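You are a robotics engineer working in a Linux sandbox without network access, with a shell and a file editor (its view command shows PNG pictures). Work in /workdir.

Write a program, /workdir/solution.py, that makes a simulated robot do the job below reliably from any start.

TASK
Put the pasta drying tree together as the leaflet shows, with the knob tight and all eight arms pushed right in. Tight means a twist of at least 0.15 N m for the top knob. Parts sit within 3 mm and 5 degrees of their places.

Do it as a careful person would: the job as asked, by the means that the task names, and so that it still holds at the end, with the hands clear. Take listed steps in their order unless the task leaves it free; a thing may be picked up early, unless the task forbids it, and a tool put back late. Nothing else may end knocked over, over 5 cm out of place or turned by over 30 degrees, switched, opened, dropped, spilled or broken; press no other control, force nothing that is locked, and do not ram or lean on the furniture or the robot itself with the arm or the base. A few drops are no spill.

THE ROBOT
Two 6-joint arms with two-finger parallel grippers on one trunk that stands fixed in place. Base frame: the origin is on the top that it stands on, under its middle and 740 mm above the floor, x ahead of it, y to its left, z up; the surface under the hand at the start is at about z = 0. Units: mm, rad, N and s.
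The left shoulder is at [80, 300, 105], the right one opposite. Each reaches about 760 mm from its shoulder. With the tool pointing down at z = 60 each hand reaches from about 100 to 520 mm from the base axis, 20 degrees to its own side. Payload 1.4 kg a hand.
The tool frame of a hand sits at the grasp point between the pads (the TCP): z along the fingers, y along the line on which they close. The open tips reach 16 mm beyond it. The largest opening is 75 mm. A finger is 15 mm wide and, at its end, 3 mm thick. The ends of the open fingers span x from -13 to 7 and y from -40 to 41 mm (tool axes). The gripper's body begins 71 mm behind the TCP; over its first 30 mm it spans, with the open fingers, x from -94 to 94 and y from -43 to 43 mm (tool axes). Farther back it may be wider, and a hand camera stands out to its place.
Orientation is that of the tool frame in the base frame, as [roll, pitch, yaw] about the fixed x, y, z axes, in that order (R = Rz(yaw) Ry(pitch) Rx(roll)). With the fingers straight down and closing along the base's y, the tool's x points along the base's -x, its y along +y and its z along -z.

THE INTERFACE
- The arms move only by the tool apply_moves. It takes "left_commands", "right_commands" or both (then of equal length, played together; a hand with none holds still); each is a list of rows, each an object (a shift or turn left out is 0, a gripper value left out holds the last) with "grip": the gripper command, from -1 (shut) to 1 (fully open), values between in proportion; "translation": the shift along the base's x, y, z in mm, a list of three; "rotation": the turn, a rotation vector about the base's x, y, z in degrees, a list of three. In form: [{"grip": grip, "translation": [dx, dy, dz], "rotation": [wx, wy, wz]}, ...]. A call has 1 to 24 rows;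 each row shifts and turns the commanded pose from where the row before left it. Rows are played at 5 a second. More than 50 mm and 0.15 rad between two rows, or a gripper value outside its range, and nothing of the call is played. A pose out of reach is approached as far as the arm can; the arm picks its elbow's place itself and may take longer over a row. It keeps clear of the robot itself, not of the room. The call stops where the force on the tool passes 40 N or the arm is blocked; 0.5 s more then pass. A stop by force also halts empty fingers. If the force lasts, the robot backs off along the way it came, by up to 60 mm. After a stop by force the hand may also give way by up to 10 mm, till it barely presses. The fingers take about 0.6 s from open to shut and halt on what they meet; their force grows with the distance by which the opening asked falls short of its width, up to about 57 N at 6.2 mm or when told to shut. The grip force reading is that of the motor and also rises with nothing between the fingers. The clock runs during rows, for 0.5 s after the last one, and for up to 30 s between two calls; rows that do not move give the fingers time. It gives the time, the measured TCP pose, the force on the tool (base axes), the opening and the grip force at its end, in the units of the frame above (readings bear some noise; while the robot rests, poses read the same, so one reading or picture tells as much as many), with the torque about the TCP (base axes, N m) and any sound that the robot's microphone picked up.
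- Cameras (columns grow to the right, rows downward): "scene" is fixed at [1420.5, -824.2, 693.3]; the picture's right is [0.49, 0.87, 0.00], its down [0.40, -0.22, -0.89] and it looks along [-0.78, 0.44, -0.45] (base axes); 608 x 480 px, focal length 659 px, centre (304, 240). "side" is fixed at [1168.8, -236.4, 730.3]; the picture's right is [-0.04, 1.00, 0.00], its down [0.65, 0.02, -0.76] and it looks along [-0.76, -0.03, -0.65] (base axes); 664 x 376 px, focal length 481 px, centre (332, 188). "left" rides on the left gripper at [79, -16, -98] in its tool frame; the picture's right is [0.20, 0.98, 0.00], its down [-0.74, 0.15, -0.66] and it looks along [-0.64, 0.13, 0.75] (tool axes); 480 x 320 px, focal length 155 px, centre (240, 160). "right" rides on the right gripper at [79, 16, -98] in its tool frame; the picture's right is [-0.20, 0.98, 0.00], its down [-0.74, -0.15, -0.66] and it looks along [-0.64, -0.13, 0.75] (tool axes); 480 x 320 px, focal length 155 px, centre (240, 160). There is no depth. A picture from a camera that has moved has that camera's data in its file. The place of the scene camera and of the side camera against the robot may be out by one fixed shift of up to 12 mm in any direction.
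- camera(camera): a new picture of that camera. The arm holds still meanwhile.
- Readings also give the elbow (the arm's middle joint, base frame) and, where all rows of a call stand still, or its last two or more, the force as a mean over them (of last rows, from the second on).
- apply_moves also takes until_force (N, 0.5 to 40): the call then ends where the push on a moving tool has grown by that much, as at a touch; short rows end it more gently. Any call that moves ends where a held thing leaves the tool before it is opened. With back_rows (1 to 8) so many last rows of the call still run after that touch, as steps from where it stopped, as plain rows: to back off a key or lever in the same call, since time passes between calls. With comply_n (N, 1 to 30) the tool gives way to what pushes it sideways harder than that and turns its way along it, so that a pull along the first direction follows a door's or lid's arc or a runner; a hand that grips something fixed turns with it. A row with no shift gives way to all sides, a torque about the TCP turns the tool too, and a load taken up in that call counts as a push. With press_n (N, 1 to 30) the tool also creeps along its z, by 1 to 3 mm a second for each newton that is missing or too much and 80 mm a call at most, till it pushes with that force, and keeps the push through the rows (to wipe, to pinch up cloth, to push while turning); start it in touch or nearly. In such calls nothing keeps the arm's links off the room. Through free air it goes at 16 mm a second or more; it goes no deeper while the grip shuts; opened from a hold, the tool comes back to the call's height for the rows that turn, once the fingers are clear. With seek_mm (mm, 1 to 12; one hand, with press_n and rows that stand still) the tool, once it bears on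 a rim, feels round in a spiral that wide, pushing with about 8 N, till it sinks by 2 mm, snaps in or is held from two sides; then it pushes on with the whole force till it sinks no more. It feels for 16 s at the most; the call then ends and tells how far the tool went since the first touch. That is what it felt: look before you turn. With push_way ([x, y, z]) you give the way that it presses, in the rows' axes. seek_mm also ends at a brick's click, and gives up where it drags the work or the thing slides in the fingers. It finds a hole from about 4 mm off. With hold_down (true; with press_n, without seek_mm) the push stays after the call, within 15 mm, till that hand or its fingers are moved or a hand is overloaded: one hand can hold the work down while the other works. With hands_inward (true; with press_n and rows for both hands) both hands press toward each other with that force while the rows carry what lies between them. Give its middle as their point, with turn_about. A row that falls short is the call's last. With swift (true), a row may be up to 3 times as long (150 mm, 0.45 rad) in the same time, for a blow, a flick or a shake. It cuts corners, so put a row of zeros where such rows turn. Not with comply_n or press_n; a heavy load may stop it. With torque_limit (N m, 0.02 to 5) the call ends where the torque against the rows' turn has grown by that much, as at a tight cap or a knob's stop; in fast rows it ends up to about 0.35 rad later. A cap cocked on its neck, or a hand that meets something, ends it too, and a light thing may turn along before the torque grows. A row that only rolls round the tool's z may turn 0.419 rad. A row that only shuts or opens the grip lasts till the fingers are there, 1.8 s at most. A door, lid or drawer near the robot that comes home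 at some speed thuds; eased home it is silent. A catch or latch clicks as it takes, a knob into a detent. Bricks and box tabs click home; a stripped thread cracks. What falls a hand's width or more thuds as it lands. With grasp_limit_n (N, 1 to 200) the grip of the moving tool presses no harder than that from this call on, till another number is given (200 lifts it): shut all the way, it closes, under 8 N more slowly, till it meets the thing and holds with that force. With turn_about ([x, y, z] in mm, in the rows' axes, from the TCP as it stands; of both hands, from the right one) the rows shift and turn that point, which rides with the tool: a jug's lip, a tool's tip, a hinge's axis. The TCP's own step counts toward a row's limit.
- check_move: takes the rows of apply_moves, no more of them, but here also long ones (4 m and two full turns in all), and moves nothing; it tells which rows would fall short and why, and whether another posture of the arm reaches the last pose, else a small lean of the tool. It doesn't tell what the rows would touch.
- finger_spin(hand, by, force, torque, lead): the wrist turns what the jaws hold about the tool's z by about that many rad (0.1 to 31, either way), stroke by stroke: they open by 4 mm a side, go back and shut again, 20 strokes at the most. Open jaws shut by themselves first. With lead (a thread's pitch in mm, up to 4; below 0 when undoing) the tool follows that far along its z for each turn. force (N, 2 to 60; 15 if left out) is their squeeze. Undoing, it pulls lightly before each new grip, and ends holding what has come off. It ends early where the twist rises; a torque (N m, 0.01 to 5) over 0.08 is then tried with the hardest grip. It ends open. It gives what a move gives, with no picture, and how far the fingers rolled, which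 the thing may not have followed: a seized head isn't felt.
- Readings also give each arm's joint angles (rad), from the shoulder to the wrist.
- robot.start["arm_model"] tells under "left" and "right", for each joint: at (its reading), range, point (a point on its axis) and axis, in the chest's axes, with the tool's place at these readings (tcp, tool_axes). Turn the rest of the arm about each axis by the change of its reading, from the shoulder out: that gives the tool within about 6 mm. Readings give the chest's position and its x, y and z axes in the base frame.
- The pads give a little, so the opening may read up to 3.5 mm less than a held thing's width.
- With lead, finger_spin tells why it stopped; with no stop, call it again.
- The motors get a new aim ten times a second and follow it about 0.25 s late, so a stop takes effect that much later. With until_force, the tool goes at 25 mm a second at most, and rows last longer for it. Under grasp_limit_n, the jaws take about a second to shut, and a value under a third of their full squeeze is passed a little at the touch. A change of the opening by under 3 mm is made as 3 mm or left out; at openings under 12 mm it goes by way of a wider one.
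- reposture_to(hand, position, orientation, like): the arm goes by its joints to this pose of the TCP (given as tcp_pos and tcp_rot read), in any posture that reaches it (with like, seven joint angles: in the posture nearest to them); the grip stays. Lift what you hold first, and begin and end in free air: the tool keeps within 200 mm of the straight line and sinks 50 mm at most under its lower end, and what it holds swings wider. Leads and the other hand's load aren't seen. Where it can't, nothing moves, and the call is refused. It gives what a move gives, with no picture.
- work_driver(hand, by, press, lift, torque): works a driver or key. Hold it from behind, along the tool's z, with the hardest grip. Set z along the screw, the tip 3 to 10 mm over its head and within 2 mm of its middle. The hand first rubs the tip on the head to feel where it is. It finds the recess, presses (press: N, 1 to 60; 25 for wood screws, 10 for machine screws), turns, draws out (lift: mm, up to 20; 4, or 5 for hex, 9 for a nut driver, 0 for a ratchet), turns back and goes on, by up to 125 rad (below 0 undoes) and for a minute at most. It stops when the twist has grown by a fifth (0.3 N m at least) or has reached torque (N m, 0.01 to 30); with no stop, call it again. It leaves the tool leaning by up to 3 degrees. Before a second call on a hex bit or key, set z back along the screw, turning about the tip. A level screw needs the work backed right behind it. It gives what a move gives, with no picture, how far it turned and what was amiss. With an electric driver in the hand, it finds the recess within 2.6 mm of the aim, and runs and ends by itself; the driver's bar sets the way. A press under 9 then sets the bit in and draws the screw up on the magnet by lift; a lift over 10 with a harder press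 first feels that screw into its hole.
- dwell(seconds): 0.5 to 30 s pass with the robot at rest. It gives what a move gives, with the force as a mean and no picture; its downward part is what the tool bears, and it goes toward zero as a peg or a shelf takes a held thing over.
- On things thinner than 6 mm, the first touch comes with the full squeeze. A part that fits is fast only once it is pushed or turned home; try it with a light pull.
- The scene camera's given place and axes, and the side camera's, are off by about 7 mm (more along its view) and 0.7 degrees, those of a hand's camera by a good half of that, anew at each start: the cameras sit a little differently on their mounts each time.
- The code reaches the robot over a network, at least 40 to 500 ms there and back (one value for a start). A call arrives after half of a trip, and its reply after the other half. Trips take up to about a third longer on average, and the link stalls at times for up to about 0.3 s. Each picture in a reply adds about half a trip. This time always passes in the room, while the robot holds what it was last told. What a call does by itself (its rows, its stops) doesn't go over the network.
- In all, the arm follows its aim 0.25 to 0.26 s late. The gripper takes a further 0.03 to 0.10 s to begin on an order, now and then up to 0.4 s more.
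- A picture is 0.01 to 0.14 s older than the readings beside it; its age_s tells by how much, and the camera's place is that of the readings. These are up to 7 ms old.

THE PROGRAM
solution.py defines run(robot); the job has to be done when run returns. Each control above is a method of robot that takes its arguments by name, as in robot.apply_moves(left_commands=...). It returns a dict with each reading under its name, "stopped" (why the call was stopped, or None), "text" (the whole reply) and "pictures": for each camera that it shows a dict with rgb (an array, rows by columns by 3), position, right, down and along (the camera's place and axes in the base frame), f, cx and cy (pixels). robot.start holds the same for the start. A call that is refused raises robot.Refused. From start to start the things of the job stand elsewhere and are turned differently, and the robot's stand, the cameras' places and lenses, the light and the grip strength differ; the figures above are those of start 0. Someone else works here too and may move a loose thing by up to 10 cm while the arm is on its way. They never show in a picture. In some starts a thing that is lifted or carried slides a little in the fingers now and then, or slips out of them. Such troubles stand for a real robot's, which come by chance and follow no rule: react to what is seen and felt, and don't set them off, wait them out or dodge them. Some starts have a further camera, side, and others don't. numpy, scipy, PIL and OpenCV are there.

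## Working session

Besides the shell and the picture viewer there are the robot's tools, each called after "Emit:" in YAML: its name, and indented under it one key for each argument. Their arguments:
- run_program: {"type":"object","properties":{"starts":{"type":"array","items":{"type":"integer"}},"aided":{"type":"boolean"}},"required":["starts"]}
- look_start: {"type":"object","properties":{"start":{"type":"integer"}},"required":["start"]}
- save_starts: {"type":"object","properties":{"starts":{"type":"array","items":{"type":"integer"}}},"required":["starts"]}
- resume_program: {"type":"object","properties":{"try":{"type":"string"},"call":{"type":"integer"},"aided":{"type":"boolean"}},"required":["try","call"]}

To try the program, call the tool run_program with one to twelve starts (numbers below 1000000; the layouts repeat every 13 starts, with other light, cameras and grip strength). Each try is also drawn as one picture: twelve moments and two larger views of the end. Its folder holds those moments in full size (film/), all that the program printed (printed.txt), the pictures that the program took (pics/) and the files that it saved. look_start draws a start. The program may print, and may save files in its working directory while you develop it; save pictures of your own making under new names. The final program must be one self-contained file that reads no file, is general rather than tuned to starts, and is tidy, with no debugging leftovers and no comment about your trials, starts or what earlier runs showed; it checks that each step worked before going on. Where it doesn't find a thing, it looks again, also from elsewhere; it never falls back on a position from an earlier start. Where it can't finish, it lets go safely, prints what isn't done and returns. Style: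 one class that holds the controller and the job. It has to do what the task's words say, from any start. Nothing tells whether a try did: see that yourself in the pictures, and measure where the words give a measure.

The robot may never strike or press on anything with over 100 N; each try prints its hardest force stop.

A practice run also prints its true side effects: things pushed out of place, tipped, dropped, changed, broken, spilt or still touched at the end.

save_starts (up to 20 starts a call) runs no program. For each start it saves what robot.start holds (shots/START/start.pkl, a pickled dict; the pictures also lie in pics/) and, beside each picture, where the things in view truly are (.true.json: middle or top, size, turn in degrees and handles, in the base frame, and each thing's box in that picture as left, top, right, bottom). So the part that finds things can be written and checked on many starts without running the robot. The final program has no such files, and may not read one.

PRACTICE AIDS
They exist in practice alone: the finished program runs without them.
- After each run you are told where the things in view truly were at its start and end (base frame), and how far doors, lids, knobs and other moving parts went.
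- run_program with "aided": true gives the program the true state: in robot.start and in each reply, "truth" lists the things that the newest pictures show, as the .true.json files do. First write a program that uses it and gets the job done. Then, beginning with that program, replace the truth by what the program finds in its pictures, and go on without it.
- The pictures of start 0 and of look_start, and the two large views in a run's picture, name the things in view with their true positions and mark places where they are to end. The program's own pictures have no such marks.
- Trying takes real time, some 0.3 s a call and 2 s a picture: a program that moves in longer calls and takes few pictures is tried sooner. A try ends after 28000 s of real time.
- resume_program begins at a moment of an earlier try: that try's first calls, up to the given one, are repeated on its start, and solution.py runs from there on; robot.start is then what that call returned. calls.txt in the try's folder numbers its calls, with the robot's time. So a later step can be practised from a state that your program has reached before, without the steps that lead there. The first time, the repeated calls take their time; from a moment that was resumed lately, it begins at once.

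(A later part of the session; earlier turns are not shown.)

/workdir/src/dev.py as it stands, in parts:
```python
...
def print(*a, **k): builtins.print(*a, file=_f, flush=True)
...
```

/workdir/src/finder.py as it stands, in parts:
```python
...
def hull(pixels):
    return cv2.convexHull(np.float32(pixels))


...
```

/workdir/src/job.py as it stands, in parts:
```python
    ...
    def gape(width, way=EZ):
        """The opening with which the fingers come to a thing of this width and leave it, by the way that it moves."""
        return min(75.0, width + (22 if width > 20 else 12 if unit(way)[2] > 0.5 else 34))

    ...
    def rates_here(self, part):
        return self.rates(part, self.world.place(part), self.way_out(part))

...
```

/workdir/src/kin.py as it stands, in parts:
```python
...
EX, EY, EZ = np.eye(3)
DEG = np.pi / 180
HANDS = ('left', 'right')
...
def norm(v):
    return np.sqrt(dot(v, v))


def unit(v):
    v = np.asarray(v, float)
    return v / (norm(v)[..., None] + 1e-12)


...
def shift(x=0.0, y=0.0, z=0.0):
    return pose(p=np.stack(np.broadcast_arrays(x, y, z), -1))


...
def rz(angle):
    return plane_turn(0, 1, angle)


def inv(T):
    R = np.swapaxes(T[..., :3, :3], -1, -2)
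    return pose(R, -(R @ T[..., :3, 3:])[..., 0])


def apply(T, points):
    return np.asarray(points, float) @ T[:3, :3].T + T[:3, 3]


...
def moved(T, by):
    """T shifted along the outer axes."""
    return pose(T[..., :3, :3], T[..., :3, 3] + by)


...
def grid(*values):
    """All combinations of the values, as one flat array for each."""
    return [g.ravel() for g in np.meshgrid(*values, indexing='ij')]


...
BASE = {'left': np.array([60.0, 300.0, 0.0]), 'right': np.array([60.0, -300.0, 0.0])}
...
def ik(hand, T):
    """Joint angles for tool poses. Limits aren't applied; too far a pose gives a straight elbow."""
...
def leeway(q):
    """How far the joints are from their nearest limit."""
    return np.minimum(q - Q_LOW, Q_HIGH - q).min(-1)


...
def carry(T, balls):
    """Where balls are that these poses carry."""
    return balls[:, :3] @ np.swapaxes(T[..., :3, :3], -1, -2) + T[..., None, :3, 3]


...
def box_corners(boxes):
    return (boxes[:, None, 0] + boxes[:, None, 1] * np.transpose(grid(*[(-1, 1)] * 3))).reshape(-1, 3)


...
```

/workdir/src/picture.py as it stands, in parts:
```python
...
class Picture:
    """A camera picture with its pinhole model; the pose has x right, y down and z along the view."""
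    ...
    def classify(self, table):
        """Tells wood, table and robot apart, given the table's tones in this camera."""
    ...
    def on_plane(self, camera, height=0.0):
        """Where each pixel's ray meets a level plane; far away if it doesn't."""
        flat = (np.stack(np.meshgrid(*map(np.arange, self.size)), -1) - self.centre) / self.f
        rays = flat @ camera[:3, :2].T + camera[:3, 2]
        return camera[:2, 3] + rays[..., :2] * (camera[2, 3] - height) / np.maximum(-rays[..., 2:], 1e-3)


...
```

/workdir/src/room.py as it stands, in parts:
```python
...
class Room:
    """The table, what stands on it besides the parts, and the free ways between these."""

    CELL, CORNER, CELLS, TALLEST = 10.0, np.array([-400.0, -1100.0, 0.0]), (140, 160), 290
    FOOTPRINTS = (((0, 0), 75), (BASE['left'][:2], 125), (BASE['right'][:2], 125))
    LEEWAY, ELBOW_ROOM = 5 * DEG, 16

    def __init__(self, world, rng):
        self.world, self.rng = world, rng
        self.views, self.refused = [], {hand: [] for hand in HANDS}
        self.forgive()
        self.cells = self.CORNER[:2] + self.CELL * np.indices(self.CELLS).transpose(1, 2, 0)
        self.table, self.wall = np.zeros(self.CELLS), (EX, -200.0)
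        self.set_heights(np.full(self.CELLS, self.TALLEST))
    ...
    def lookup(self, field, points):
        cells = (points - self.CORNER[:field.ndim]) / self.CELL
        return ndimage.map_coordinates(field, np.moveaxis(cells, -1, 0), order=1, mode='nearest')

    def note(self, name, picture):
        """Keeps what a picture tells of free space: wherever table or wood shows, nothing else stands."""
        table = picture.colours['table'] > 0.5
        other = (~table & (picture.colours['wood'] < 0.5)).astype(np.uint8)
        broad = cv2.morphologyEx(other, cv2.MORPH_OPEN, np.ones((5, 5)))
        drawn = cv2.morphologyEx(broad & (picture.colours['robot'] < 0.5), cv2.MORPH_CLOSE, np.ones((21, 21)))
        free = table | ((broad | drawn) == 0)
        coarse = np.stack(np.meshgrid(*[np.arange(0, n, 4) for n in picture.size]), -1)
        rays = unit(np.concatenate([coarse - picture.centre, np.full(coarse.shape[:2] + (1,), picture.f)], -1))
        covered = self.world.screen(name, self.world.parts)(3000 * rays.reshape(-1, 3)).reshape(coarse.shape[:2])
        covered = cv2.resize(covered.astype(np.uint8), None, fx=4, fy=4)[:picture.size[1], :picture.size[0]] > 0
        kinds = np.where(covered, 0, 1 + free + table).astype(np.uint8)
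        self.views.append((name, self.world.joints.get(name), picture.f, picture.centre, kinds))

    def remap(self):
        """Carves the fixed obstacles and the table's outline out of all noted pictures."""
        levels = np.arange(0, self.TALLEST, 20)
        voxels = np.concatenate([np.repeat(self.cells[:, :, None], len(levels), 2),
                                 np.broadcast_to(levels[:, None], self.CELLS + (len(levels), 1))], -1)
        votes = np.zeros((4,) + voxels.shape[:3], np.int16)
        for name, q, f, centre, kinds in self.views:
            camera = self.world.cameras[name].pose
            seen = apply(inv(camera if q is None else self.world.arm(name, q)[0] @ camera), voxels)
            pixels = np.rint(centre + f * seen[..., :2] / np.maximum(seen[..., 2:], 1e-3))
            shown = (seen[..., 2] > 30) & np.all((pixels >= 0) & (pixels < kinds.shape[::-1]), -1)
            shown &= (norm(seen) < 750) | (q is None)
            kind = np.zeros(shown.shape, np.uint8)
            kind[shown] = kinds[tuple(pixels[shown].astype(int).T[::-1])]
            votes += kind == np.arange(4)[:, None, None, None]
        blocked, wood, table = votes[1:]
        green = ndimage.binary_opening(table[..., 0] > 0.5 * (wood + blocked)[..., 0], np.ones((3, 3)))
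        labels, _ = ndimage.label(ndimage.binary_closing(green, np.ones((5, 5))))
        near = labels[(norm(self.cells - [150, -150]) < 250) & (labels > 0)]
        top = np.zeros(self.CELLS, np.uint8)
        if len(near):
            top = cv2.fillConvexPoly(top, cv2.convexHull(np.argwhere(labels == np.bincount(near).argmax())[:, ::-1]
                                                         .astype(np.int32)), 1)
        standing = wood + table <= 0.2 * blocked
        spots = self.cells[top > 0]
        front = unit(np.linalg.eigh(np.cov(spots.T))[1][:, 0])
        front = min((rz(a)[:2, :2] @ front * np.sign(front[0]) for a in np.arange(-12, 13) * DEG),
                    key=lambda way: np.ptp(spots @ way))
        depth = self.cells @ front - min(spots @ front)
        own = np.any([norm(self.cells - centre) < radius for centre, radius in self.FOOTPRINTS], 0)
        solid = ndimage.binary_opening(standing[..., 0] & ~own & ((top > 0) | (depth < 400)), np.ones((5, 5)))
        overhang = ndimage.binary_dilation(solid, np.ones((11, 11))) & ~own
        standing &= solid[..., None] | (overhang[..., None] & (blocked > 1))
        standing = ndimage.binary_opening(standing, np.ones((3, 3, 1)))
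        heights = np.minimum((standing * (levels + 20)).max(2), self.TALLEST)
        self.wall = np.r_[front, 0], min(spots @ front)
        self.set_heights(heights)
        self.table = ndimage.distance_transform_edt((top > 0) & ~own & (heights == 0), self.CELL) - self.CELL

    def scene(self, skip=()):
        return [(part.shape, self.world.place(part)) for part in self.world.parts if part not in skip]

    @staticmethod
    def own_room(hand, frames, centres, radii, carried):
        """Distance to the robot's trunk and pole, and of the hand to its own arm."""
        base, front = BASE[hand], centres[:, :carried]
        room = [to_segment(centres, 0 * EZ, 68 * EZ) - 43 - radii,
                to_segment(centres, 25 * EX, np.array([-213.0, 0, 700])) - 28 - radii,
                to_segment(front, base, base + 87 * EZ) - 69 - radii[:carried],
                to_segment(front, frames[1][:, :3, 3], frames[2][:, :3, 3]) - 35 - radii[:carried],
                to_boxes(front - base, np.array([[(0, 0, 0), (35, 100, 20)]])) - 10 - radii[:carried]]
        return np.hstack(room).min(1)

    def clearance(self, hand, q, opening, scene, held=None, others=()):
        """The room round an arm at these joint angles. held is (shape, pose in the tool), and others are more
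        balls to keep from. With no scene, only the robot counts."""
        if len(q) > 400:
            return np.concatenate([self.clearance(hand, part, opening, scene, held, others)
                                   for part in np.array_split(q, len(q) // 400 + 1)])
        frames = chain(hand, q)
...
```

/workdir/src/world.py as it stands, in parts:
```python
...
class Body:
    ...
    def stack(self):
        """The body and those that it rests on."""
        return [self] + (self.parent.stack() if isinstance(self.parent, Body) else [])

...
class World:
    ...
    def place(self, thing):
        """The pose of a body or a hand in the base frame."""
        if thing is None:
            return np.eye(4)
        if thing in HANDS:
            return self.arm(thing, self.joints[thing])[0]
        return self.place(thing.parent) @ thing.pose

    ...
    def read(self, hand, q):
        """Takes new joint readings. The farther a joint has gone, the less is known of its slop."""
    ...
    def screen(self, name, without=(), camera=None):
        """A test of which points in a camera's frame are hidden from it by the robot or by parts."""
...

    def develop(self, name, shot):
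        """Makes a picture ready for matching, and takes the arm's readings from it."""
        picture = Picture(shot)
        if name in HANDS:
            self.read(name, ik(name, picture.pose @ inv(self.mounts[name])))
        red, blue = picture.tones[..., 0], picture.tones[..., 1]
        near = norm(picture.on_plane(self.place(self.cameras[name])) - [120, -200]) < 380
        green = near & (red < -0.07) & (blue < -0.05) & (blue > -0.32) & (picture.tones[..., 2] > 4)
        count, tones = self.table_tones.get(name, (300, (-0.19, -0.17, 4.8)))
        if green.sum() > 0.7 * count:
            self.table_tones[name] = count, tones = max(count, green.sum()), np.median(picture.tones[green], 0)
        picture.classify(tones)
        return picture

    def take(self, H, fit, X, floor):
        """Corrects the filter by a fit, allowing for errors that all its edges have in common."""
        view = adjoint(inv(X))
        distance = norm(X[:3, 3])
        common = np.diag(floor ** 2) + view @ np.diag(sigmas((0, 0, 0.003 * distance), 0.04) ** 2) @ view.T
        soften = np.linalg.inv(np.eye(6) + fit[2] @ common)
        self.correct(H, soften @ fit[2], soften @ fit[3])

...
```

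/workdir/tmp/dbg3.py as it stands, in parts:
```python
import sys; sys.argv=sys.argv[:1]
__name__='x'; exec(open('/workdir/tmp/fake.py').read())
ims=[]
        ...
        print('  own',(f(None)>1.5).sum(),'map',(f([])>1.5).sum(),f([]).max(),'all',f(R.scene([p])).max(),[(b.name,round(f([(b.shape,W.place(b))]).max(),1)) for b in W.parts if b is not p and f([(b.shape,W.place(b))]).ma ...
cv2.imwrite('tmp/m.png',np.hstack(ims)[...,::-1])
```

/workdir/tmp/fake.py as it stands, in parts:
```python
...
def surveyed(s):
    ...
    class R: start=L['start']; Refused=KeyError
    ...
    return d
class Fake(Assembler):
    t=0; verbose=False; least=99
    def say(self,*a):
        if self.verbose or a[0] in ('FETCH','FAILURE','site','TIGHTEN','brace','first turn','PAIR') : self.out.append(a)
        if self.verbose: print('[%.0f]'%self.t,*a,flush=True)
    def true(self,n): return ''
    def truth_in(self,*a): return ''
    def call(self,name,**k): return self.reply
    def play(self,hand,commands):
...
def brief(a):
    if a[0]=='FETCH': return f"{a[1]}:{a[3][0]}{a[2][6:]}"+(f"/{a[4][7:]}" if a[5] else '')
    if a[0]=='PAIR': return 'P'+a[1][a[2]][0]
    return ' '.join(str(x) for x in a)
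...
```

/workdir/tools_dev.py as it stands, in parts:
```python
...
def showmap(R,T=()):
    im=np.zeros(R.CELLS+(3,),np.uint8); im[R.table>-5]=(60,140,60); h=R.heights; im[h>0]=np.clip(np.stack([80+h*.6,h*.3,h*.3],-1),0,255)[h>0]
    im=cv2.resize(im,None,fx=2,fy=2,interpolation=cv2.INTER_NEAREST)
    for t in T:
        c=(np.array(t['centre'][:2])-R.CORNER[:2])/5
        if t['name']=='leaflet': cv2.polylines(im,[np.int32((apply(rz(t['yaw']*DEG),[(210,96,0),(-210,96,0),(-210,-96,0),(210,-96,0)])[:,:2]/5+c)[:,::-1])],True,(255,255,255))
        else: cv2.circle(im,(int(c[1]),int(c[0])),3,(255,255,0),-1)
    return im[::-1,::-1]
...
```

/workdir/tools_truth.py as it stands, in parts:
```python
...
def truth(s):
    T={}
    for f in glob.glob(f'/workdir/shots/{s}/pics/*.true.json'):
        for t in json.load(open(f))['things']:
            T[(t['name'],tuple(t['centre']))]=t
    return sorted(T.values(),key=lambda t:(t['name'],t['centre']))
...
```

```bash
cd /workdir && python3 - <<'E'
p='src/room.py'; s=open(p).read()
old=s[s.index("        labels, _ = ndimage.label(ndimage.binary_closing(green"):s.index("        standing = wood + table <= 0.2 * blocked")]
new='''        top = self.largest(ndimage.binary_closing(green, np.ones((5, 5))), norm(self.cells - [150, -150]) < 250)
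'''
s=s.replace(old,new)
s=s.replace("spots = self.cells[top > 0]","spots = self.cells[top]").replace("((top > 0) | (depth < 400))","(top | (depth < 400))").replace("edt((top > 0) & ~own","edt(top & ~own")
s=s.replace('''        self.wall = np.r_[front, 0], min(spots @ front)
''','''        leaflet = self.largest(solid, top)
        if leaflet.any() and np.ptp(self.cells[leaflet] @ [-front[1], front[0]]) > 300:
            ahead = ~leaflet & (self.lookup(leaflet * 1.0, self.cells - 70 * front) > 0.5)
            heights = np.minimum(heights, self.LEAFLET_SLOPE * ndimage.distance_transform_edt(~ahead, self.CELL))
        self.wall = np.r_[front, 0], min(spots @ front)
''')
s=s.replace('''    def remap(self):
        """Carves the fixed obstacles and the table's outline out of all noted pictures."""''','''    @staticmethod
    def largest(mask, within):
        """The convex hull of that connected piece of a mask which is largest within another mask."""
        labels, _ = ndimage.label(mask)
        piece = np.argwhere(mask & (labels == np.bincount(labels[within & mask], minlength=1).argmax()))
        drawn = np.zeros(mask.shape, np.uint8)
        return (cv2.fillConvexPoly(drawn, np.int32(hull(piece[:, ::-1])), 1) if len(piece) else drawn) > 0

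    def remap(self):
        """Carves the fixed obstacles and the table's outline out of all noted pictures. The leaflet leans back."""''')
s=s.replace("    LEEWAY, ELBOW_ROOM = 5 * DEG, 16","    LEEWAY, ELBOW_ROOM, LEAFLET_SLOPE = 5 * DEG, 16, 2.4")
open(p,'w').write(s)
E
cat > tmp/v.py <<'E'
import sys; sys.argv=sys.argv[:1]
__name__='x'; exec(open('/workdir/tmp/fake.py').read())
ims=[]
for s in (0,1,2,3,4,5,6,7,8,9,10,11,25):
    d=surveyed(s); W=d.world
    im=showmap(d.room,truth(s))[::-1,::-1].copy()
    ims.append(im[::-1,::-1].copy()); cv2.putText(ims[-1],str(s),(5,20),0,.7,(255,255,255))
ims+= [ims[0]*0]*2
cv2.imwrite('tmp/m.png',np.vstack([np.hstack(ims[i:i+5]) for i in (0,5,10)])[...,::-1])
E
./py tmp/v.py; cat tmp/fake_a.txt
```

```text
Not done: fit the dark hub, fit the knob, tighten the knob, push in arm 1, push in arm 2, push in arm 3, push in arm 4, push in arm 5, push in arm 6, push in arm 7, push in arm 8, check the arms. At the last try there is no way to grasp the dark hub.
== 1 cpu 61 robot 340 site 2.924885167196359 370 -100 45.0 [('collar', 0.015610645899544907)] | lower foot:r 4.5 | upper foot:r 4.7 | post:l inf/14.2 | post:l 3.3 | pale hub:r 5.4 | collar:r 5.8 | dark hub:l inf/inf | FAILURE there is no way to grasp the dark hub | dark hub:l inf/inf | FAILURE there is no way to grasp the dark hub | dark hub:l inf/inf | FAILURE there is no way to grasp the dark hub | dark hub:l inf/inf | FAILURE there is no way to grasp the dark hub | dark hub:l inf/inf | FAILURE there is no way to grasp the dark hub | dark hub:l inf/inf | FAILURE there is no way to grasp the dark hub | dark hub:l inf/inf | FAILURE there is no way to grasp the dark hub | dark hub:l inf/inf | FAILURE there is no way to grasp the dark hub
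Not done: fit the pale hub, fit the collar, fit the dark hub, fit the knob, tighten the knob, push in arm 1, push in arm 2, push in arm 3, push in arm 4, push in arm 5, push in arm 6, push in arm 7, push in arm 8, check the arms. At the last try there is no way to grasp the pale hub.
== 2 cpu 59 robot 188 site 2.7517477740923466 330 -40 135.0 [('upper foot', 0.008558275136574877)] | lower foot:r 4.4 | upper foot:r 4.6 | unwatched upper foot | post:l inf/14.1 | post:r 3.7 | pale hub:l inf/inf | FAILURE there is no way to grasp the pale hub | pale hub:l inf/inf | FAILURE there is no way to grasp the pale hub | pale hub:l inf/inf | FAILURE there is no way to grasp the pale hub | pale hub:l inf/inf | FAILURE there is no way to grasp the pale hub | pale hub:l inf/inf | FAILURE there is no way to grasp the pale hub | pale hub:l inf/inf | FAILURE there is no way to grasp the pale hub | pale hub:l inf/inf | FAILURE there is no way to grasp the pale hub | pale hub:l inf/inf | FAILURE there is no way to grasp the pale hub
```

View /workdir/tmp/m.png

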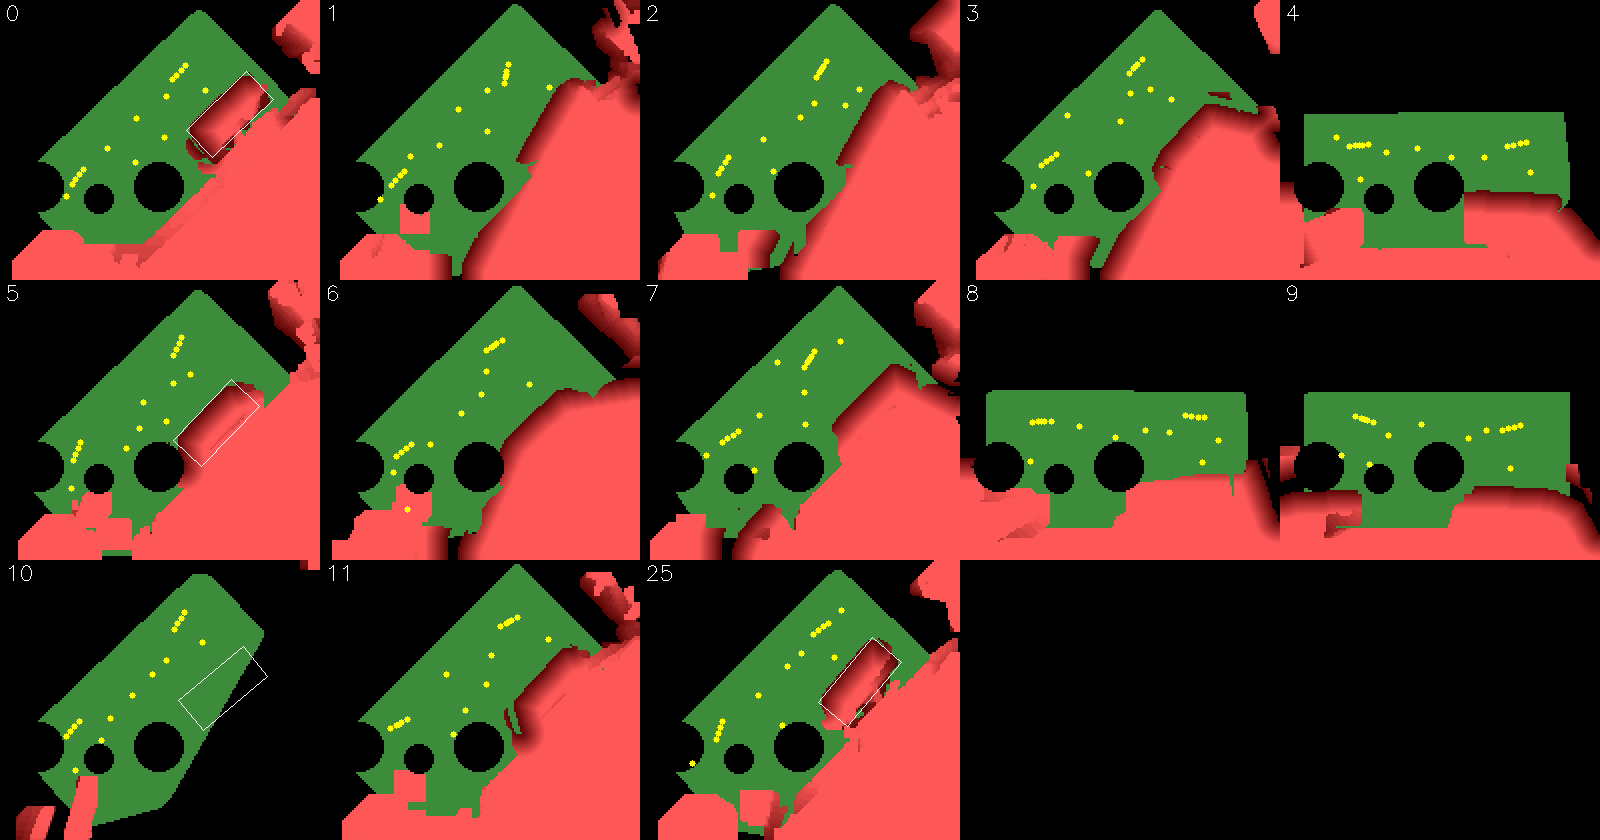

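```bash
cd /workdir && python3 - <<'E'
p='src/room.py'; s=open(p).read()
a=s.index("        leaflet = self.largest(solid, top)"); b=s.index("        self.wall = np.r_[front, 0]")
s=s[:a]+'''        heights = np.minimum(heights, self.leaflet(solid, green, solid & (depth > 150), np.arctan2(*front[::-1])))
'''+s[b:]
a=s.index("    @staticmethod\n    def largest"); b=s.index("    def remap(self):")
s=s[:a]+'''    def leaflet(self, solid, green, within, facing):
        """Finds the lower edge of the leaflet, which leans back from there. Gives how high things near it can be."""
        rim = self.cells[within & ndimage.binary_dilation(green, iterations=2)]
        edges = (shift(*rim.T)[:, None] @ rz(facing + np.arange(-30, 31, 2) * DEG)).reshape(-1, 4, 4)
        strip = np.transpose(grid((8, 16, 30), np.arange(-200, 201, 25), 0))
        fit = sum(self.lookup(mask * 1.0, carry(edges, side * strip)[..., :2]).mean(1)
                  for mask, side in ((green, 1), (solid, -1)))
        self.leaflet_fit = fit.max(), edges[fit.argmax()] #D
        if fit.max(initial=0) < 1.75:
            return self.TALLEST
        edge = edges[fit.argmax()]
        ahead, aside = np.moveaxis((self.cells - edge[:2, 3]) @ edge[:2, :2], -1, 0)
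        return np.where((ahead < 90) & (np.abs(aside) < 270), np.maximum(25 - 2 * ahead, 0), self.TALLEST)

'''+s[b:]
s=s.replace(''' noted pictures. The leaflet leans back."""''',''' noted pictures."""''')
s=s.replace("    LEEWAY, ELBOW_ROOM, LEAFLET_SLOPE = 5 * DEG, 16, 2.4","    LEEWAY, ELBOW_ROOM = 5 * DEG, 16")
s=s.replace('''        top = self.largest(ndimage.binary_closing(green, np.ones((5, 5))), norm(self.cells - [150, -150]) < 250)
''','''        labels, _ = ndimage.label(ndimage.binary_closing(green, np.ones((5, 5))))
        near = labels[(norm(self.cells - [150, -150]) < 250) & (labels > 0)]
        corners = np.int32(hull(np.argwhere(labels == np.bincount(near, minlength=1).argmax())[:, ::-1]))
        top = cv2.fillConvexPoly(np.zeros(self.CELLS, np.uint8), corners, 1) > 0
        self.dev = votes, green, top #D
''')
open(p,'w').write(s)
E
cat > tmp/v.py <<'E'
import sys; sys.argv=sys.argv[:1]
__name__='x'; exec(open('/workdir/tmp/fake.py').read())
ims=[]
for s in (0,1,2,3,4,5,6,7,8,9,10,11,25):
    d=surveyed(s); W=d.world; R=d.room
    im=showmap(d.room,truth(s))[::-1,::-1].copy()
    f,E=R.leaflet_fit; c=(apply(E,[(0,-210,0),(0,210,0)])[:,:2]-R.CORNER[:2])/5
    cv2.polylines(im,[np.int32(c[:,::-1])],False,(0,255,255))
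    ims.append(im[::-1,::-1].copy()); cv2.putText(ims[-1],'%d %.2f'%(s,f),(5,20),0,.7,(255,255,255))
    if s==10: v=R.dev[0][1:,:,:,0]; extra=cv2.resize(np.uint8(np.clip(np.stack([v[0],v[2],v[1]],-1)*40,0,255)),None,fx=2,fy=2,interpolation=0)[::-1,::-1]
ims+= [extra,ims[0]*0]
cv2.imwrite('tmp/m.png',np.vstack([np.hstack(ims[i:i+5]) for i in (0,5,10)])[...,::-1])
E
./py tmp/v.py; cut -c1-700 tmp/fake_a.txt | grep == | tail -n +3
```

```text
== 3 cpu 58 robot 334 site 0.4 300 -110 75.0 [] | lower foot:r 4.0 | upper foot:r 4.2 | post:r 4.4 | pale hub:l inf/12.0 | pale hub:r 1.0 | collar:r 6.3 | dark hub:l inf/inf | FAILURE there is no way to grasp the dark hub | dark hub:l inf/inf | FAILURE there is no way to grasp the dark hub | dark hub:l inf/inf | FAILURE there is no way to grasp the dark hub | dark hub:l inf/inf | FAILURE there is no way to grasp the dark hub | dark hub:l inf/inf | FAILURE there is no way to grasp the dark hub | dark hub:l inf/inf | FAILURE there is no way to grasp the dark hub | dark hub:l inf/inf | FAILURE there is no way to grasp the dark hub | dark hub:l inf/inf | FAILURE there is no way to grasp the dark
== 6 cpu 53 robot 322 site 0.0 300 -100 29.999999999999996 [] | lower foot:r 4.1 | upper foot:r 4.2 | unwatched upper foot | post:l inf/19.1 | post:l 4.1 | pale hub:r 11.8 | collar:r 6.0 | dark hub:l inf/inf | FAILURE there is no way to grasp the dark hub | dark hub:l inf/inf | FAILURE there is no way to grasp the dark hub | dark hub:l inf/inf | FAILURE there is no way to grasp the dark hub | dark hub:l inf/inf | FAILURE there is no way to grasp the dark hub | dark hub:l inf/inf | FAILURE there is no way to grasp the dark hub | dark hub:l inf/inf | FAILURE there is no way to grasp the dark hub | dark hub:l inf/inf | FAILURE there is no way to grasp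 the dark hub | dark hub:l inf/inf | FAILURE
```

View /workdir/tmp/m.png

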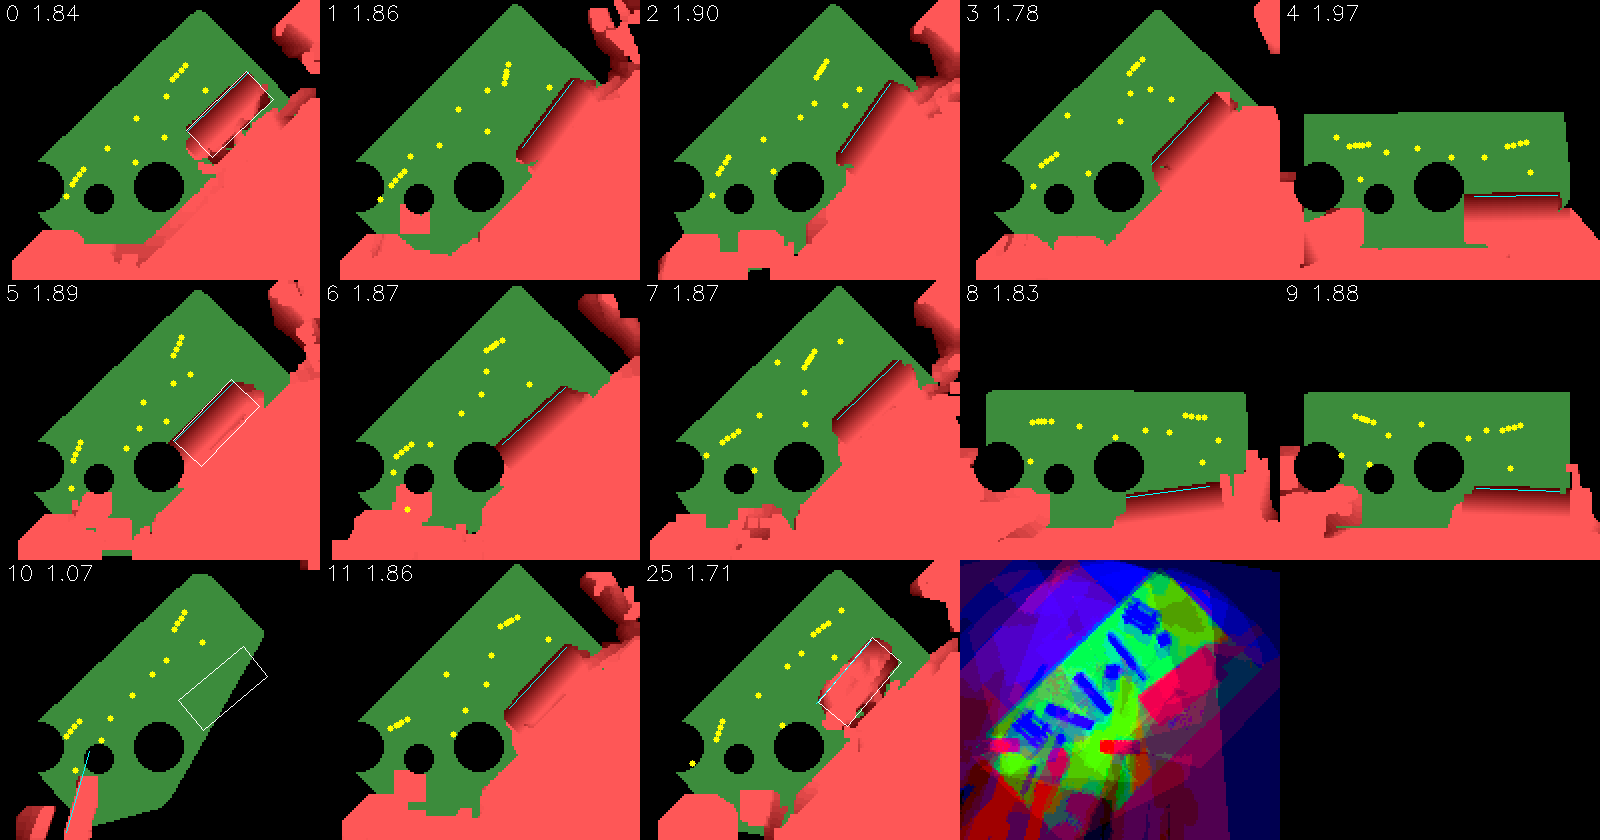

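```bash
cd /workdir && cat > tmp/v2.py <<'E'
import sys; a=int(sys.argv[1]); sys.argv=sys.argv[:1]
__name__='x'; exec(open('/workdir/tmp/fake.py').read())
pics=[]; note=Room.note
def n2(self,name,p): note(self,name,p); pics.append(np.uint8(p.image))
Room.note=n2
d=surveyed(a); W=d.world; R=d.room
col=np.uint8([(0,0,0),(255,0,0),(0,0,255),(0,255,0)])
print([v[0] for v in R.views],W.table_tones)
ims=[np.vstack([cv2.resize(p,(300,200)),cv2.resize(col[v[4]],(300,200),interpolation=0)]) for p,v in zip(pics,R.views)]
ims=ims[:10]
cv2.imwrite('tmp/m.png',np.vstack([np.hstack(ims[i:i+5]) for i in (0,5)])[...,::-1])
E
./py tmp/v2.py 10
```

```text
['scene', 'side', 'scene', 'side', 'right', 'right', 'right', 'right', 'right', 'right', 'left', 'left', 'left', 'left'] {'scene': (np.int64(12850), array([-0.21, -0.16,  4.86], dtype=float32)), 'right': (np.int64(38895), array([-0.14, -0.14,  5.23], dtype=float32)), 'left': (np.int64(6913), array([-0.08, -0.27,  4.81], dtype=float32))}
```

View /workdir/tmp/m.png

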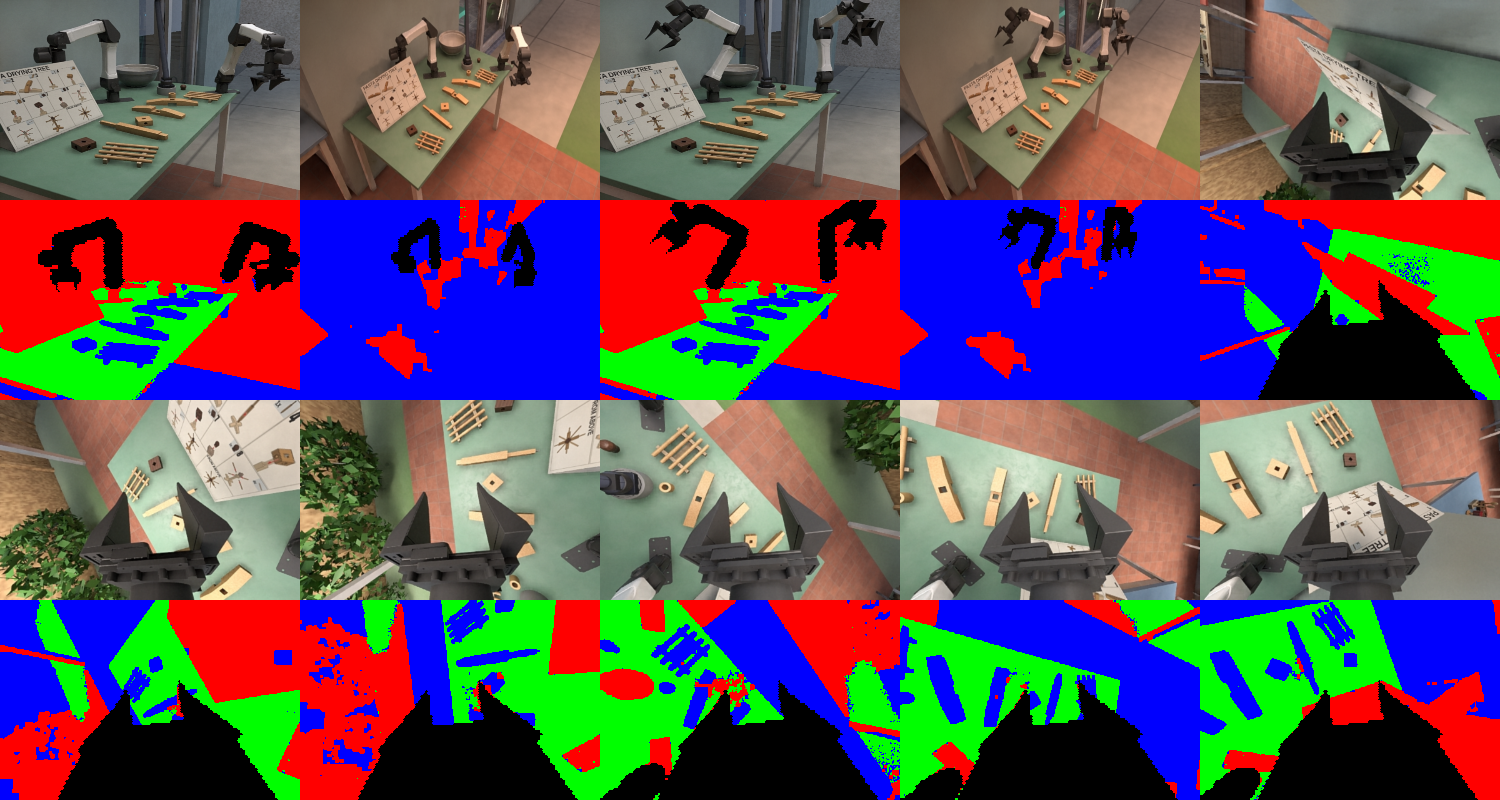

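```bash
cd /workdir && python3 - <<'E'
p='src/room.py'; s=open(p).read()
a=s.index("        coarse = np.stack(np.meshgrid"); b=s.index("        self.views.append(")
s=s[:a]+'''        kinds = np.where(self.world.covered(name, picture), 0, 1 + free + table).astype(np.uint8)
'''+s[b:]
s=s.replace("for mask, side in ((green, 1), (solid, -1)))","for mask, side in ((solid, -1), (~solid, 1)))")
open(p,'w').write(s)
p='src/world.py'; s=open(p).read()
a=s.index("    def develop(self"); b=s.index("    def take(self")
s=s[:a]+'''    def covered(self, name, picture):
        """The pixels in which the robot sees itself."""
        coarse = np.stack(np.meshgrid(*[np.arange(0, n, 4) for n in picture.size]), -1)
        rays = unit(np.concatenate([coarse - picture.centre, np.full(coarse.shape[:2] + (1,), picture.f)], -1))
        mask = self.screen(name, self.parts)(3000 * rays.reshape(-1, 3)).reshape(coarse.shape[:2])
        return cv2.resize(np.uint8(mask), None, fx=4, fy=4)[:picture.size[1], :picture.size[0]] > 0

    def develop(self, name, shot):
        """Makes a picture ready for matching, and takes the arm's readings from it. Until a camera has had a good
        look at the table, the least red tone just in front of the robot is taken for the table's."""
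        picture = Picture(shot)
        if name in HANDS:
            self.read(name, ik(name, picture.pose @ inv(self.mounts[name])))
        count, tones = self.table_tones.get(name, (1000, (-0.19, -0.17, 4.8)))
        if count < 15000:
            near = norm(picture.on_plane(self.place(self.cameras[name])) - [170, -170]) < 270
            shown = picture.tones[near & ~self.covered(name, picture) & (picture.tones[..., 2] > 3.7)]
            table = shown[shown[:, 0] < np.percentile(shown[:, 0], 25) + 0.05] if len(shown) else shown
            if len(table) > count:
                self.table_tones[name] = count, tones = len(table), np.median(table, 0)
        picture.classify(tones)
        return picture

'''+s[b:]
open(p,'w').write(s)
E
sed -i 's/    if s==10: v=R.dev/    print(s,{k:(v[0],v[1].round(2)) for k,v in W.table_tones.items()},[(n,e and round(e)) for n,e,a in errors(W,truth(s)) if e is None or e>9])\n    if s==10: v=R.dev/' tmp/v.py; ./py tmp/v.py | sed 's/array(//g; s/, dtype=float32)//g'
```

```text
0 {'scene': (10666, [-0.21, -0.18,  5.1 ]), 'side': (14056, [-0.25, -0.17,  5.06]), 'right': (15865, [-0.24, -0.16,  5.26]), 'left': (18375, [-0.21, -0.17,  5.18])} []
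1 {'scene': (8469, [-0.22, -0.11,  5.1 ]), 'side': (6067, [-0.23, -0.13,  5.24]), 'right': (21606, [-0.17, -0.1 ,  5.16]), 'left': (19141, [-0.23, -0.11,  5.3 ])} []
2 {'scene': (5910, [-0.21, -0.17,  5.16]), 'side': (14027, [-0.21, -0.18,  5.02]), 'right': (21164, [-0.18, -0.17,  5.12]), 'left': (17540, [-0.26, -0.17,  5.03])} []
3 {'scene': (7466, [-0.24, -0.18,  4.92]), 'side': (8509, [-0.24, -0.2 ,  5.06]), 'right': (17828, [-0.27, -0.17,  5.31]), 'left': (15492, [-0.23, -0.21,  4.72])} [('dowel', 12), ('dowel', 12), ('dowel', 11), ('dowel', 11), ('collar', 10), ('knob', 13), ('upper foot', 10)]
4 {'scene': (11925, [-0.22, -0.14,  5.21]), 'side': (13713, [-0.23, -0.2 ,  5.12]), 'right': (27290, [-0.16, -0.16,  5.39]), 'left': (19726, [-0.24, -0.16,  5.19])} []
5 {'scene': (7183, [-0.2 , -0.15,  5.09]), 'side': (5193, [-0.18, -0.19,  5.05]), 'right': (20833, [-0.1 , -0.18,  5.23]), 'left': (20024, [-0.21, -0.15,  5.27])} [('dowel', 12), ('dowel', 12), ('dowel', 12), ('dowel', 12), ('lower foot', 11), ('pale hub', 10), ('collar', 10), ('knob', 14), ('upper foot', 10)]
6 {'scene': (9782, [-0.23, -0.16,  5.02]), 'side': (4701, [-0.23, -0.17,  5.1 ]), 'right': (17189, [-0.21, -0.14,  5.19]), 'left': (18708, [-0.24, -0.14,  5.22])} []
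7 {'scene': (5910, [-0.23, -0.2 ,  4.66]), 'side': (11871, [-0.19, -0.22,  4.78]), 'right': (20570, [-0.18, -0.2 ,  4.8 ]), 'left': (16370, [-0.28, -0.17,  4.54])} [('dark hub', 13), ('dowel', 13), ('dowel', 13), ('dowel', 14), ('dowel', 13), ('dowel', 14), ('dowel', 13), ('dowel', 13), ('dowel', 14), ('lower foot', 10), ('pale hub', 13), ('post', 11), ('collar', 11), ('knob', 14), ('upper foot', 13)]
8 {'scene': (11082, [-0.19, -0.16,  5.06]), 'side': (11019, [-0.12, -0.22,  5.03]), 'right': (30500, [-0.17, -0.14,  5.24]), 'left': (23164, [-0.18, -0.2 ,  4.92])} []
9 {'scene': (9239, [-0.22, -0.17,  5.09]), 'side': (10323, [-0.29, -0.11,  5.01]), 'right': (27108, [-0.25, -0.08,  5.29]), 'left': (18913, [-0.31, -0.11,  5.2 ])} []
10 {'scene': (7056, [-0.22, -0.16,  4.84]), 'side': (5975, [-0.  , -0.3 ,  4.87]), 'right': (20053, [-0.15, -0.14,  5.11]), 'left': (18334, [-0.06, -0.26,  4.92])} [('dark hub', 10), ('dowel', 10), ('dowel', 10), ('dowel', 10), ('dowel', 12), ('dowel', 11), ('dowel', 12), ('dowel', 12), ('lower foot', 10), ('pale hub', 10), ('post', 10)]
11 {'scene': (7051, [-0.22, -0.16,  5.03]), 'side': (6035, [-0.26, -0.14,  4.98]), 'right': (21581, [-0.11, -0.16,  5.04]), 'left': (19919, [-0.23, -0.15,  5.27])} []
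25 {'scene': (9267, [-0.29, -0.16,  4.93]), 'side': (11973, [-0.25, -0.17,  4.9 ]), 'right': (17019, [-0.23, -0.17,  5.13]), 'left': (19748, [-0.26, -0.15,  5.06])} []
```

View /workdir/tmp/m.png

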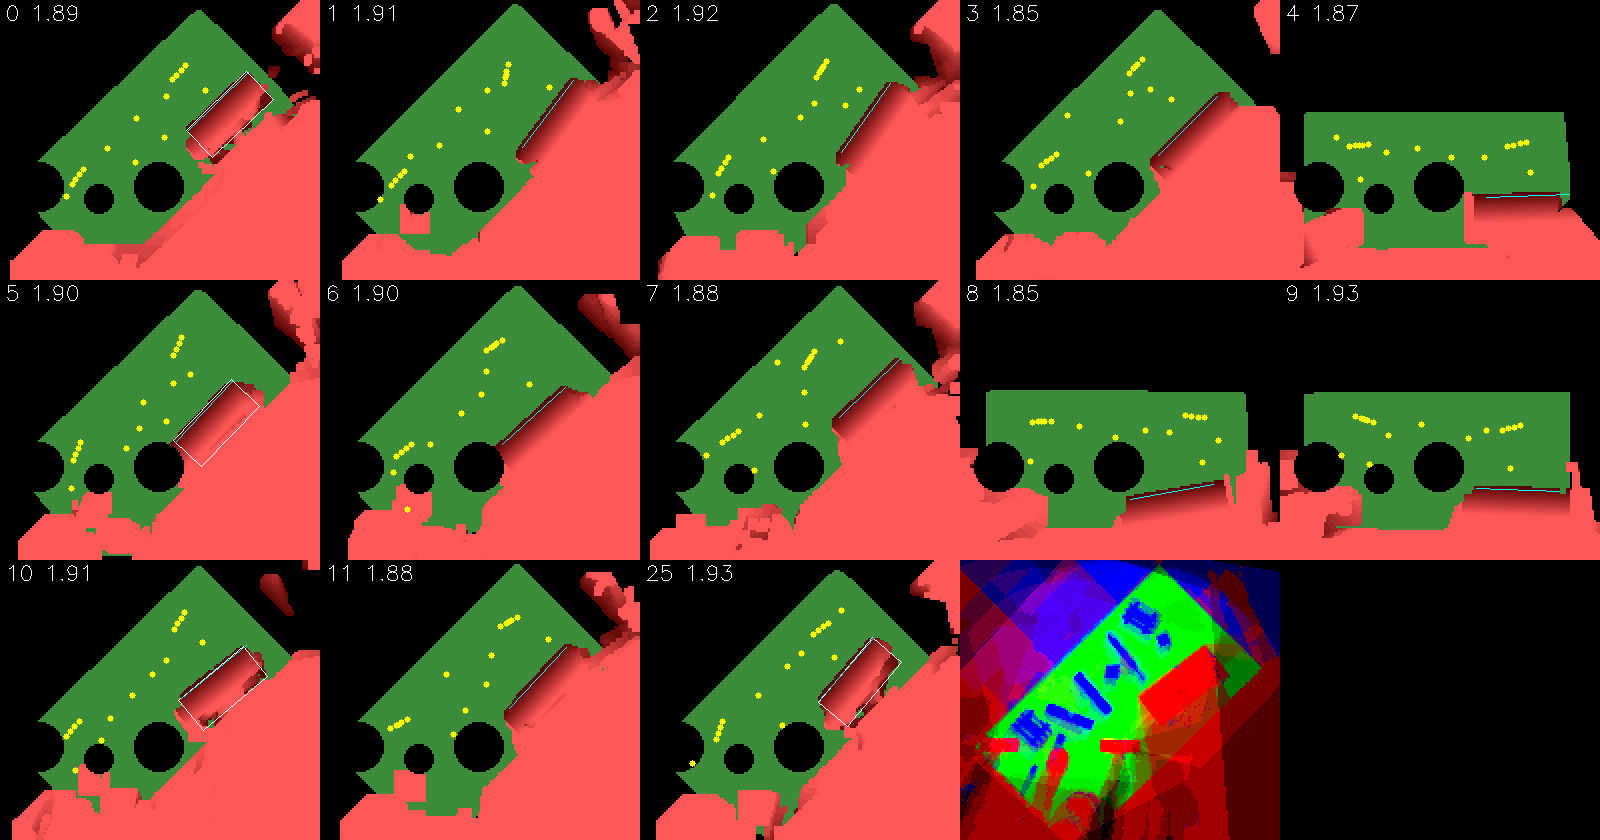

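```bash
cd /workdir; pkill -f tmp/fake.py; sed -i 's/^class Fake(Assembler):/class Fake(Assembler):\n    TRIES=2/' tmp/fake.py; sed -i "s/if a\[0\]=='PAIR': return/if a[0]=='site': return 'site %d %d %d'%a[2:5]+str([n[0] for n in a[5] if n[1]>.5])\n    if a[0]=='PAIR': return/" tmp/fake.py; export OMP_NUM_THREADS=1 OPENBLAS_NUM_THREADS=1; (timeout 570 ./py tmp/fake.py 1 2 3 6 5 25 > tmp/fake_a.txt 2>&1 &) ; timeout 570 ./py tmp/fake.py 7 8 9 10 11 > tmp/fake_b.txt 2>&1; cat tmp/fake_[ab].txt | grep -v '^Not done'
```

```text
== 1 cpu 50 robot 1656 site 370 -100 45[] | lower foot:r 4.5 | upper foot:r 4.7 | post:l inf/14.2 | post:l 3.3 | pale hub:r 5.4 | collar:r 5.8 | dark hub:l inf/10.2 | dark hub:r 0.0 | knob:l inf/7.9 | knob:r 1.8 | first turn 12 | TIGHTEN left {'left': 24, 'right': 24} | brace right 21.722576439825023 | Pp0 | dowel:r 9.9 | Pp2 | dowel:r 7.8 | Pp1 | dowel:l 5.6 | Pp3 | dowel:l 3.1 | Pd3 | dowel:r 9.8 | Pd2 | dowel:l 6.9 | Pd0 | dowel:l 5.6 | Pd1 | dowel:r 5.4
== 2 cpu 54 robot 1120 site 330 -40 135[] | lower foot:r 4.4 | upper foot:r 4.6 | unwatched upper foot | post:r 10.4 | pale hub:r 5.2 | collar:l 5.8 | dark hub:l inf/10.1 | dark hub:r 0.0 | knob:r 2.2 | first turn 12 | TIGHTEN left {'left': 26, 'right': 25} | brace right 21.75125846788076 | Pp3 | dowel:r 6.9 | Pp2 | dowel:l 4.3 | Pp0 | dowel:l 5.7 | Pp1 | dowel:r 7.5 | Pd2 | dowel:r 13.6 | Pd1 | dowel:r 13.3 | Pd3 | dowel:l 3.4 | Pd0 | dowel:r 6.2
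== 7 cpu 23 robot 198 site 330 -250 14[] | lower foot:r 4.0 | upper foot:r 4.4 | post:l inf/13.8 | post:l 3.8 | pale hub:l inf/inf | FAILURE there is no way to grasp the pale hub | pale hub:l inf/inf | FAILURE there is no way to grasp the pale hub
== 8 cpu 44 robot 1515 site 330 -150 45[] | lower foot:r 4.0 | upper foot:r 4.3 | post:r 4.7 | pale hub:r 13.2 | collar:r 13.7 | dark hub:r 11.3 | knob:r 2.8 | first turn 11 | TIGHTEN left {'left': 25, 'right': 22} | brace right 24.24323038476411 | Pp3 | dowel:l 5.9 | unwatched dowel | Pp2 | dowel:r 5.6 | Pp1 | dowel:l 5.7 | Pp0 | dowel:r 6.6 | Pd0 | dowel:r 9.1 | Pd3 | dowel:r 7.8 | Pd2 | dowel:l 5.7 | Pd1 | dowel:r 6.1
== 9 cpu 51 robot 1163 site 290 -120 14[] | lower foot:r 4.0 | upper foot:r 4.2 | post:r 4.6 | pale hub:r 7.8 | collar:r 6.2 | dark hub:l inf/12.0 | dark hub:r 1.7 | knob:r 3.1 | first turn 11 | TIGHTEN left {'left': 25, 'right': 20} | brace right 5.78132974716738 | Pp0 | dowel:r 6.6 | Pp1 | dowel:l 5.7 | Pp3 | dowel:l 6.5 | Pp2 | dowel:r 6.2 | Pd1 | dowel:l 6.0 | unwatched dowel | Pd3 | dowel:r 8.2 | unwatched dowel | Pd2 | dowel:r 7.2 | Pd0 | dowel:r 4.3
== 10 cpu 24 robot 282 site 300 -100 59[] | lower foot:r 4.0 | upper foot:r 4.3 | unwatched upper foot | post:r 7.6 | pale hub:r 6.6 | collar:r 6.1 | dark hub:l inf/inf | FAILURE there is no way to grasp the dark hub | dark hub:l inf/inf | FAILURE there is no way to grasp the dark hub
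== 11 cpu 23 robot 282 site 300 -100 14[] | lower foot:r 4.7 | upper foot:r 4.1 | unwatched upper foot | post:r 5.9 | pale hub:r 9.2 | collar:l 6.6 | dark hub:l inf/inf | FAILURE there is no way to grasp the dark hub | dark hub:l inf/inf | FAILURE there is no way to grasp the dark hub
```

```bash
cd /workdir && cat > tmp/dbg3.py <<'E'
import sys; cases=[(int(a.split(':')[0]),a.split(':')[1].replace('_',' ')) for a in sys.argv[1:]]; sys.argv=sys.argv[:1]
__name__='x'; exec(open('/workdir/tmp/fake.py').read())
ims=[]
for s,name in cases:
    d=surveyed(s); W=d.world; p=W.part[name]
    im=showmap(d.room,())[::-1,::-1].copy()
    for b in W.parts:
        for box in b.shape.boxes:
            c=apply(W.place(b),box_corners(box[None]))[:,:2]; cv2.polylines(im,[np.int32(hull((c-d.room.CORNER[:2])[:,::-1]/5))],True,(255,200,100) if b is not p else (255,255,255))
    ims.append(cv2.resize(im[::-1,::-1][:230,40:],None,fx=2,fy=2,interpolation=cv2.INTER_NEAREST))
    t=time.time(); r=d.rates_here(p); print(s,name,W.place(p)[:3,3],{h:(r[h][0].min().round(1),np.isfinite(r[h][0]).sum()) for h in HANDS})
    for h in HANDS:
        G=(p.shape.symmetries[:,None]@p.shape.grasps[0]).reshape(-1,4,4); T=W.place(p)@G; T=T[T[:,2,2]<0.6]
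        st=np.array([T,T@shift(z=-58),moved(T,40*EZ)]); q=ik(h,st); ok=leeway(q).min(0)>5*DEG; print(' ',h,len(T),'reach',ok.sum(),'dist',norm(W.place(p)[:3,3]-BASE[h]).round())
        if not ok.any(): continue
        q=q[:,ok]; R=d.room; o=d.gape(p.shape.grasps[1].max())
        f=lambda sc:np.min([R.clearance(h,x,o,sc) for x in q],0)
        print('    own',(f(None)>1.5).sum(),'map',(f([])>1.5).sum(),f([]).max().round(1),'all',f(R.scene([p])).max().round(1),[(b.name,round(f([(b.shape,W.place(b))]).max(),1)) for b in W.parts if b is not p and f([(b.shape,W.place(b))]).max()<f([]).max()-0.1])
cv2.imwrite('tmp/m.png',np.hstack(ims)[...,::-1])
E
./py tmp/dbg3.py 7:pale_hub 10:dark_hub 11:dark_hub; grep -v '^Not done' tmp/fake_a.txt | tail -n +3
```

```text
7 pale hub [ 599.   -191.44   -0.09] {'left': (np.float64(inf), np.int64(0)), 'right': (np.float64(2.8), np.int64(20))}
  left 7200 reach 670 dist 729.0
    own 670 map 0 -35.9 all -35.9 []
  right 7200 reach 583 dist 550.0
    own 583 map 30 3.3 all 3.3 []
10 dark hub [ 594.55 -522.99   -0.11] {'left': (np.float64(inf), np.int64(0)), 'right': (np.float64(inf), np.int64(0))}
  left 7200 reach 0 dist 981.0
  right 7200 reach 886 dist 579.0
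    own 886 map 0 -19.1 all -19.1 []
11 dark hub [ 600.42 -647.45   -0.11] {'left': (np.float64(inf), np.int64(0)), 'right': (np.float64(inf), np.int64(0))}
  left 7200 reach 0 dist 1091.0
  right 7200 reach 958 dist 642.0
    own 958 map 0 -5.7 all -5.7 []
== 3 cpu 76 robot 1140 site 300 -110 0[] | lower foot:r 4.0 | upper foot:r 4.2 | unwatched upper foot | post:r 4.1 | pale hub:l inf/9.7 | pale hub:r 0.0 | collar:r 6.1 | dark hub:r 5.9 | knob:r 2.6 | first turn 11 | TIGHTEN left {'left': 25, 'right': 18} | brace right 1.327559230912359 | Pp0 | dowel:r 13.3 | Pp3 | dowel:l 7.1 | Pp2 | dowel:r 10.4 | Pp1 | dowel:l 3.5 | Pd0 | dowel:r 20.6/inf | Pd1 | dowel:l 6.3 | unwatched dowel | Pd2 | dowel:r 8.4 | Pd3 | dowel:l 3.3
== 6 cpu 18 robot 243 site 300 -100 29[] | lower foot:r 4.1 | upper foot:r 4.2 | unwatched upper foot | post:l inf/1010.9 | post:l inf/1010.3 | post:l inf/1009.3 | FAILURE there is no way to grasp the post | post:l inf/1010.6 | post:l inf/1010.0 | post:l inf/1009.6 | FAILURE there is no way to grasp the post
```

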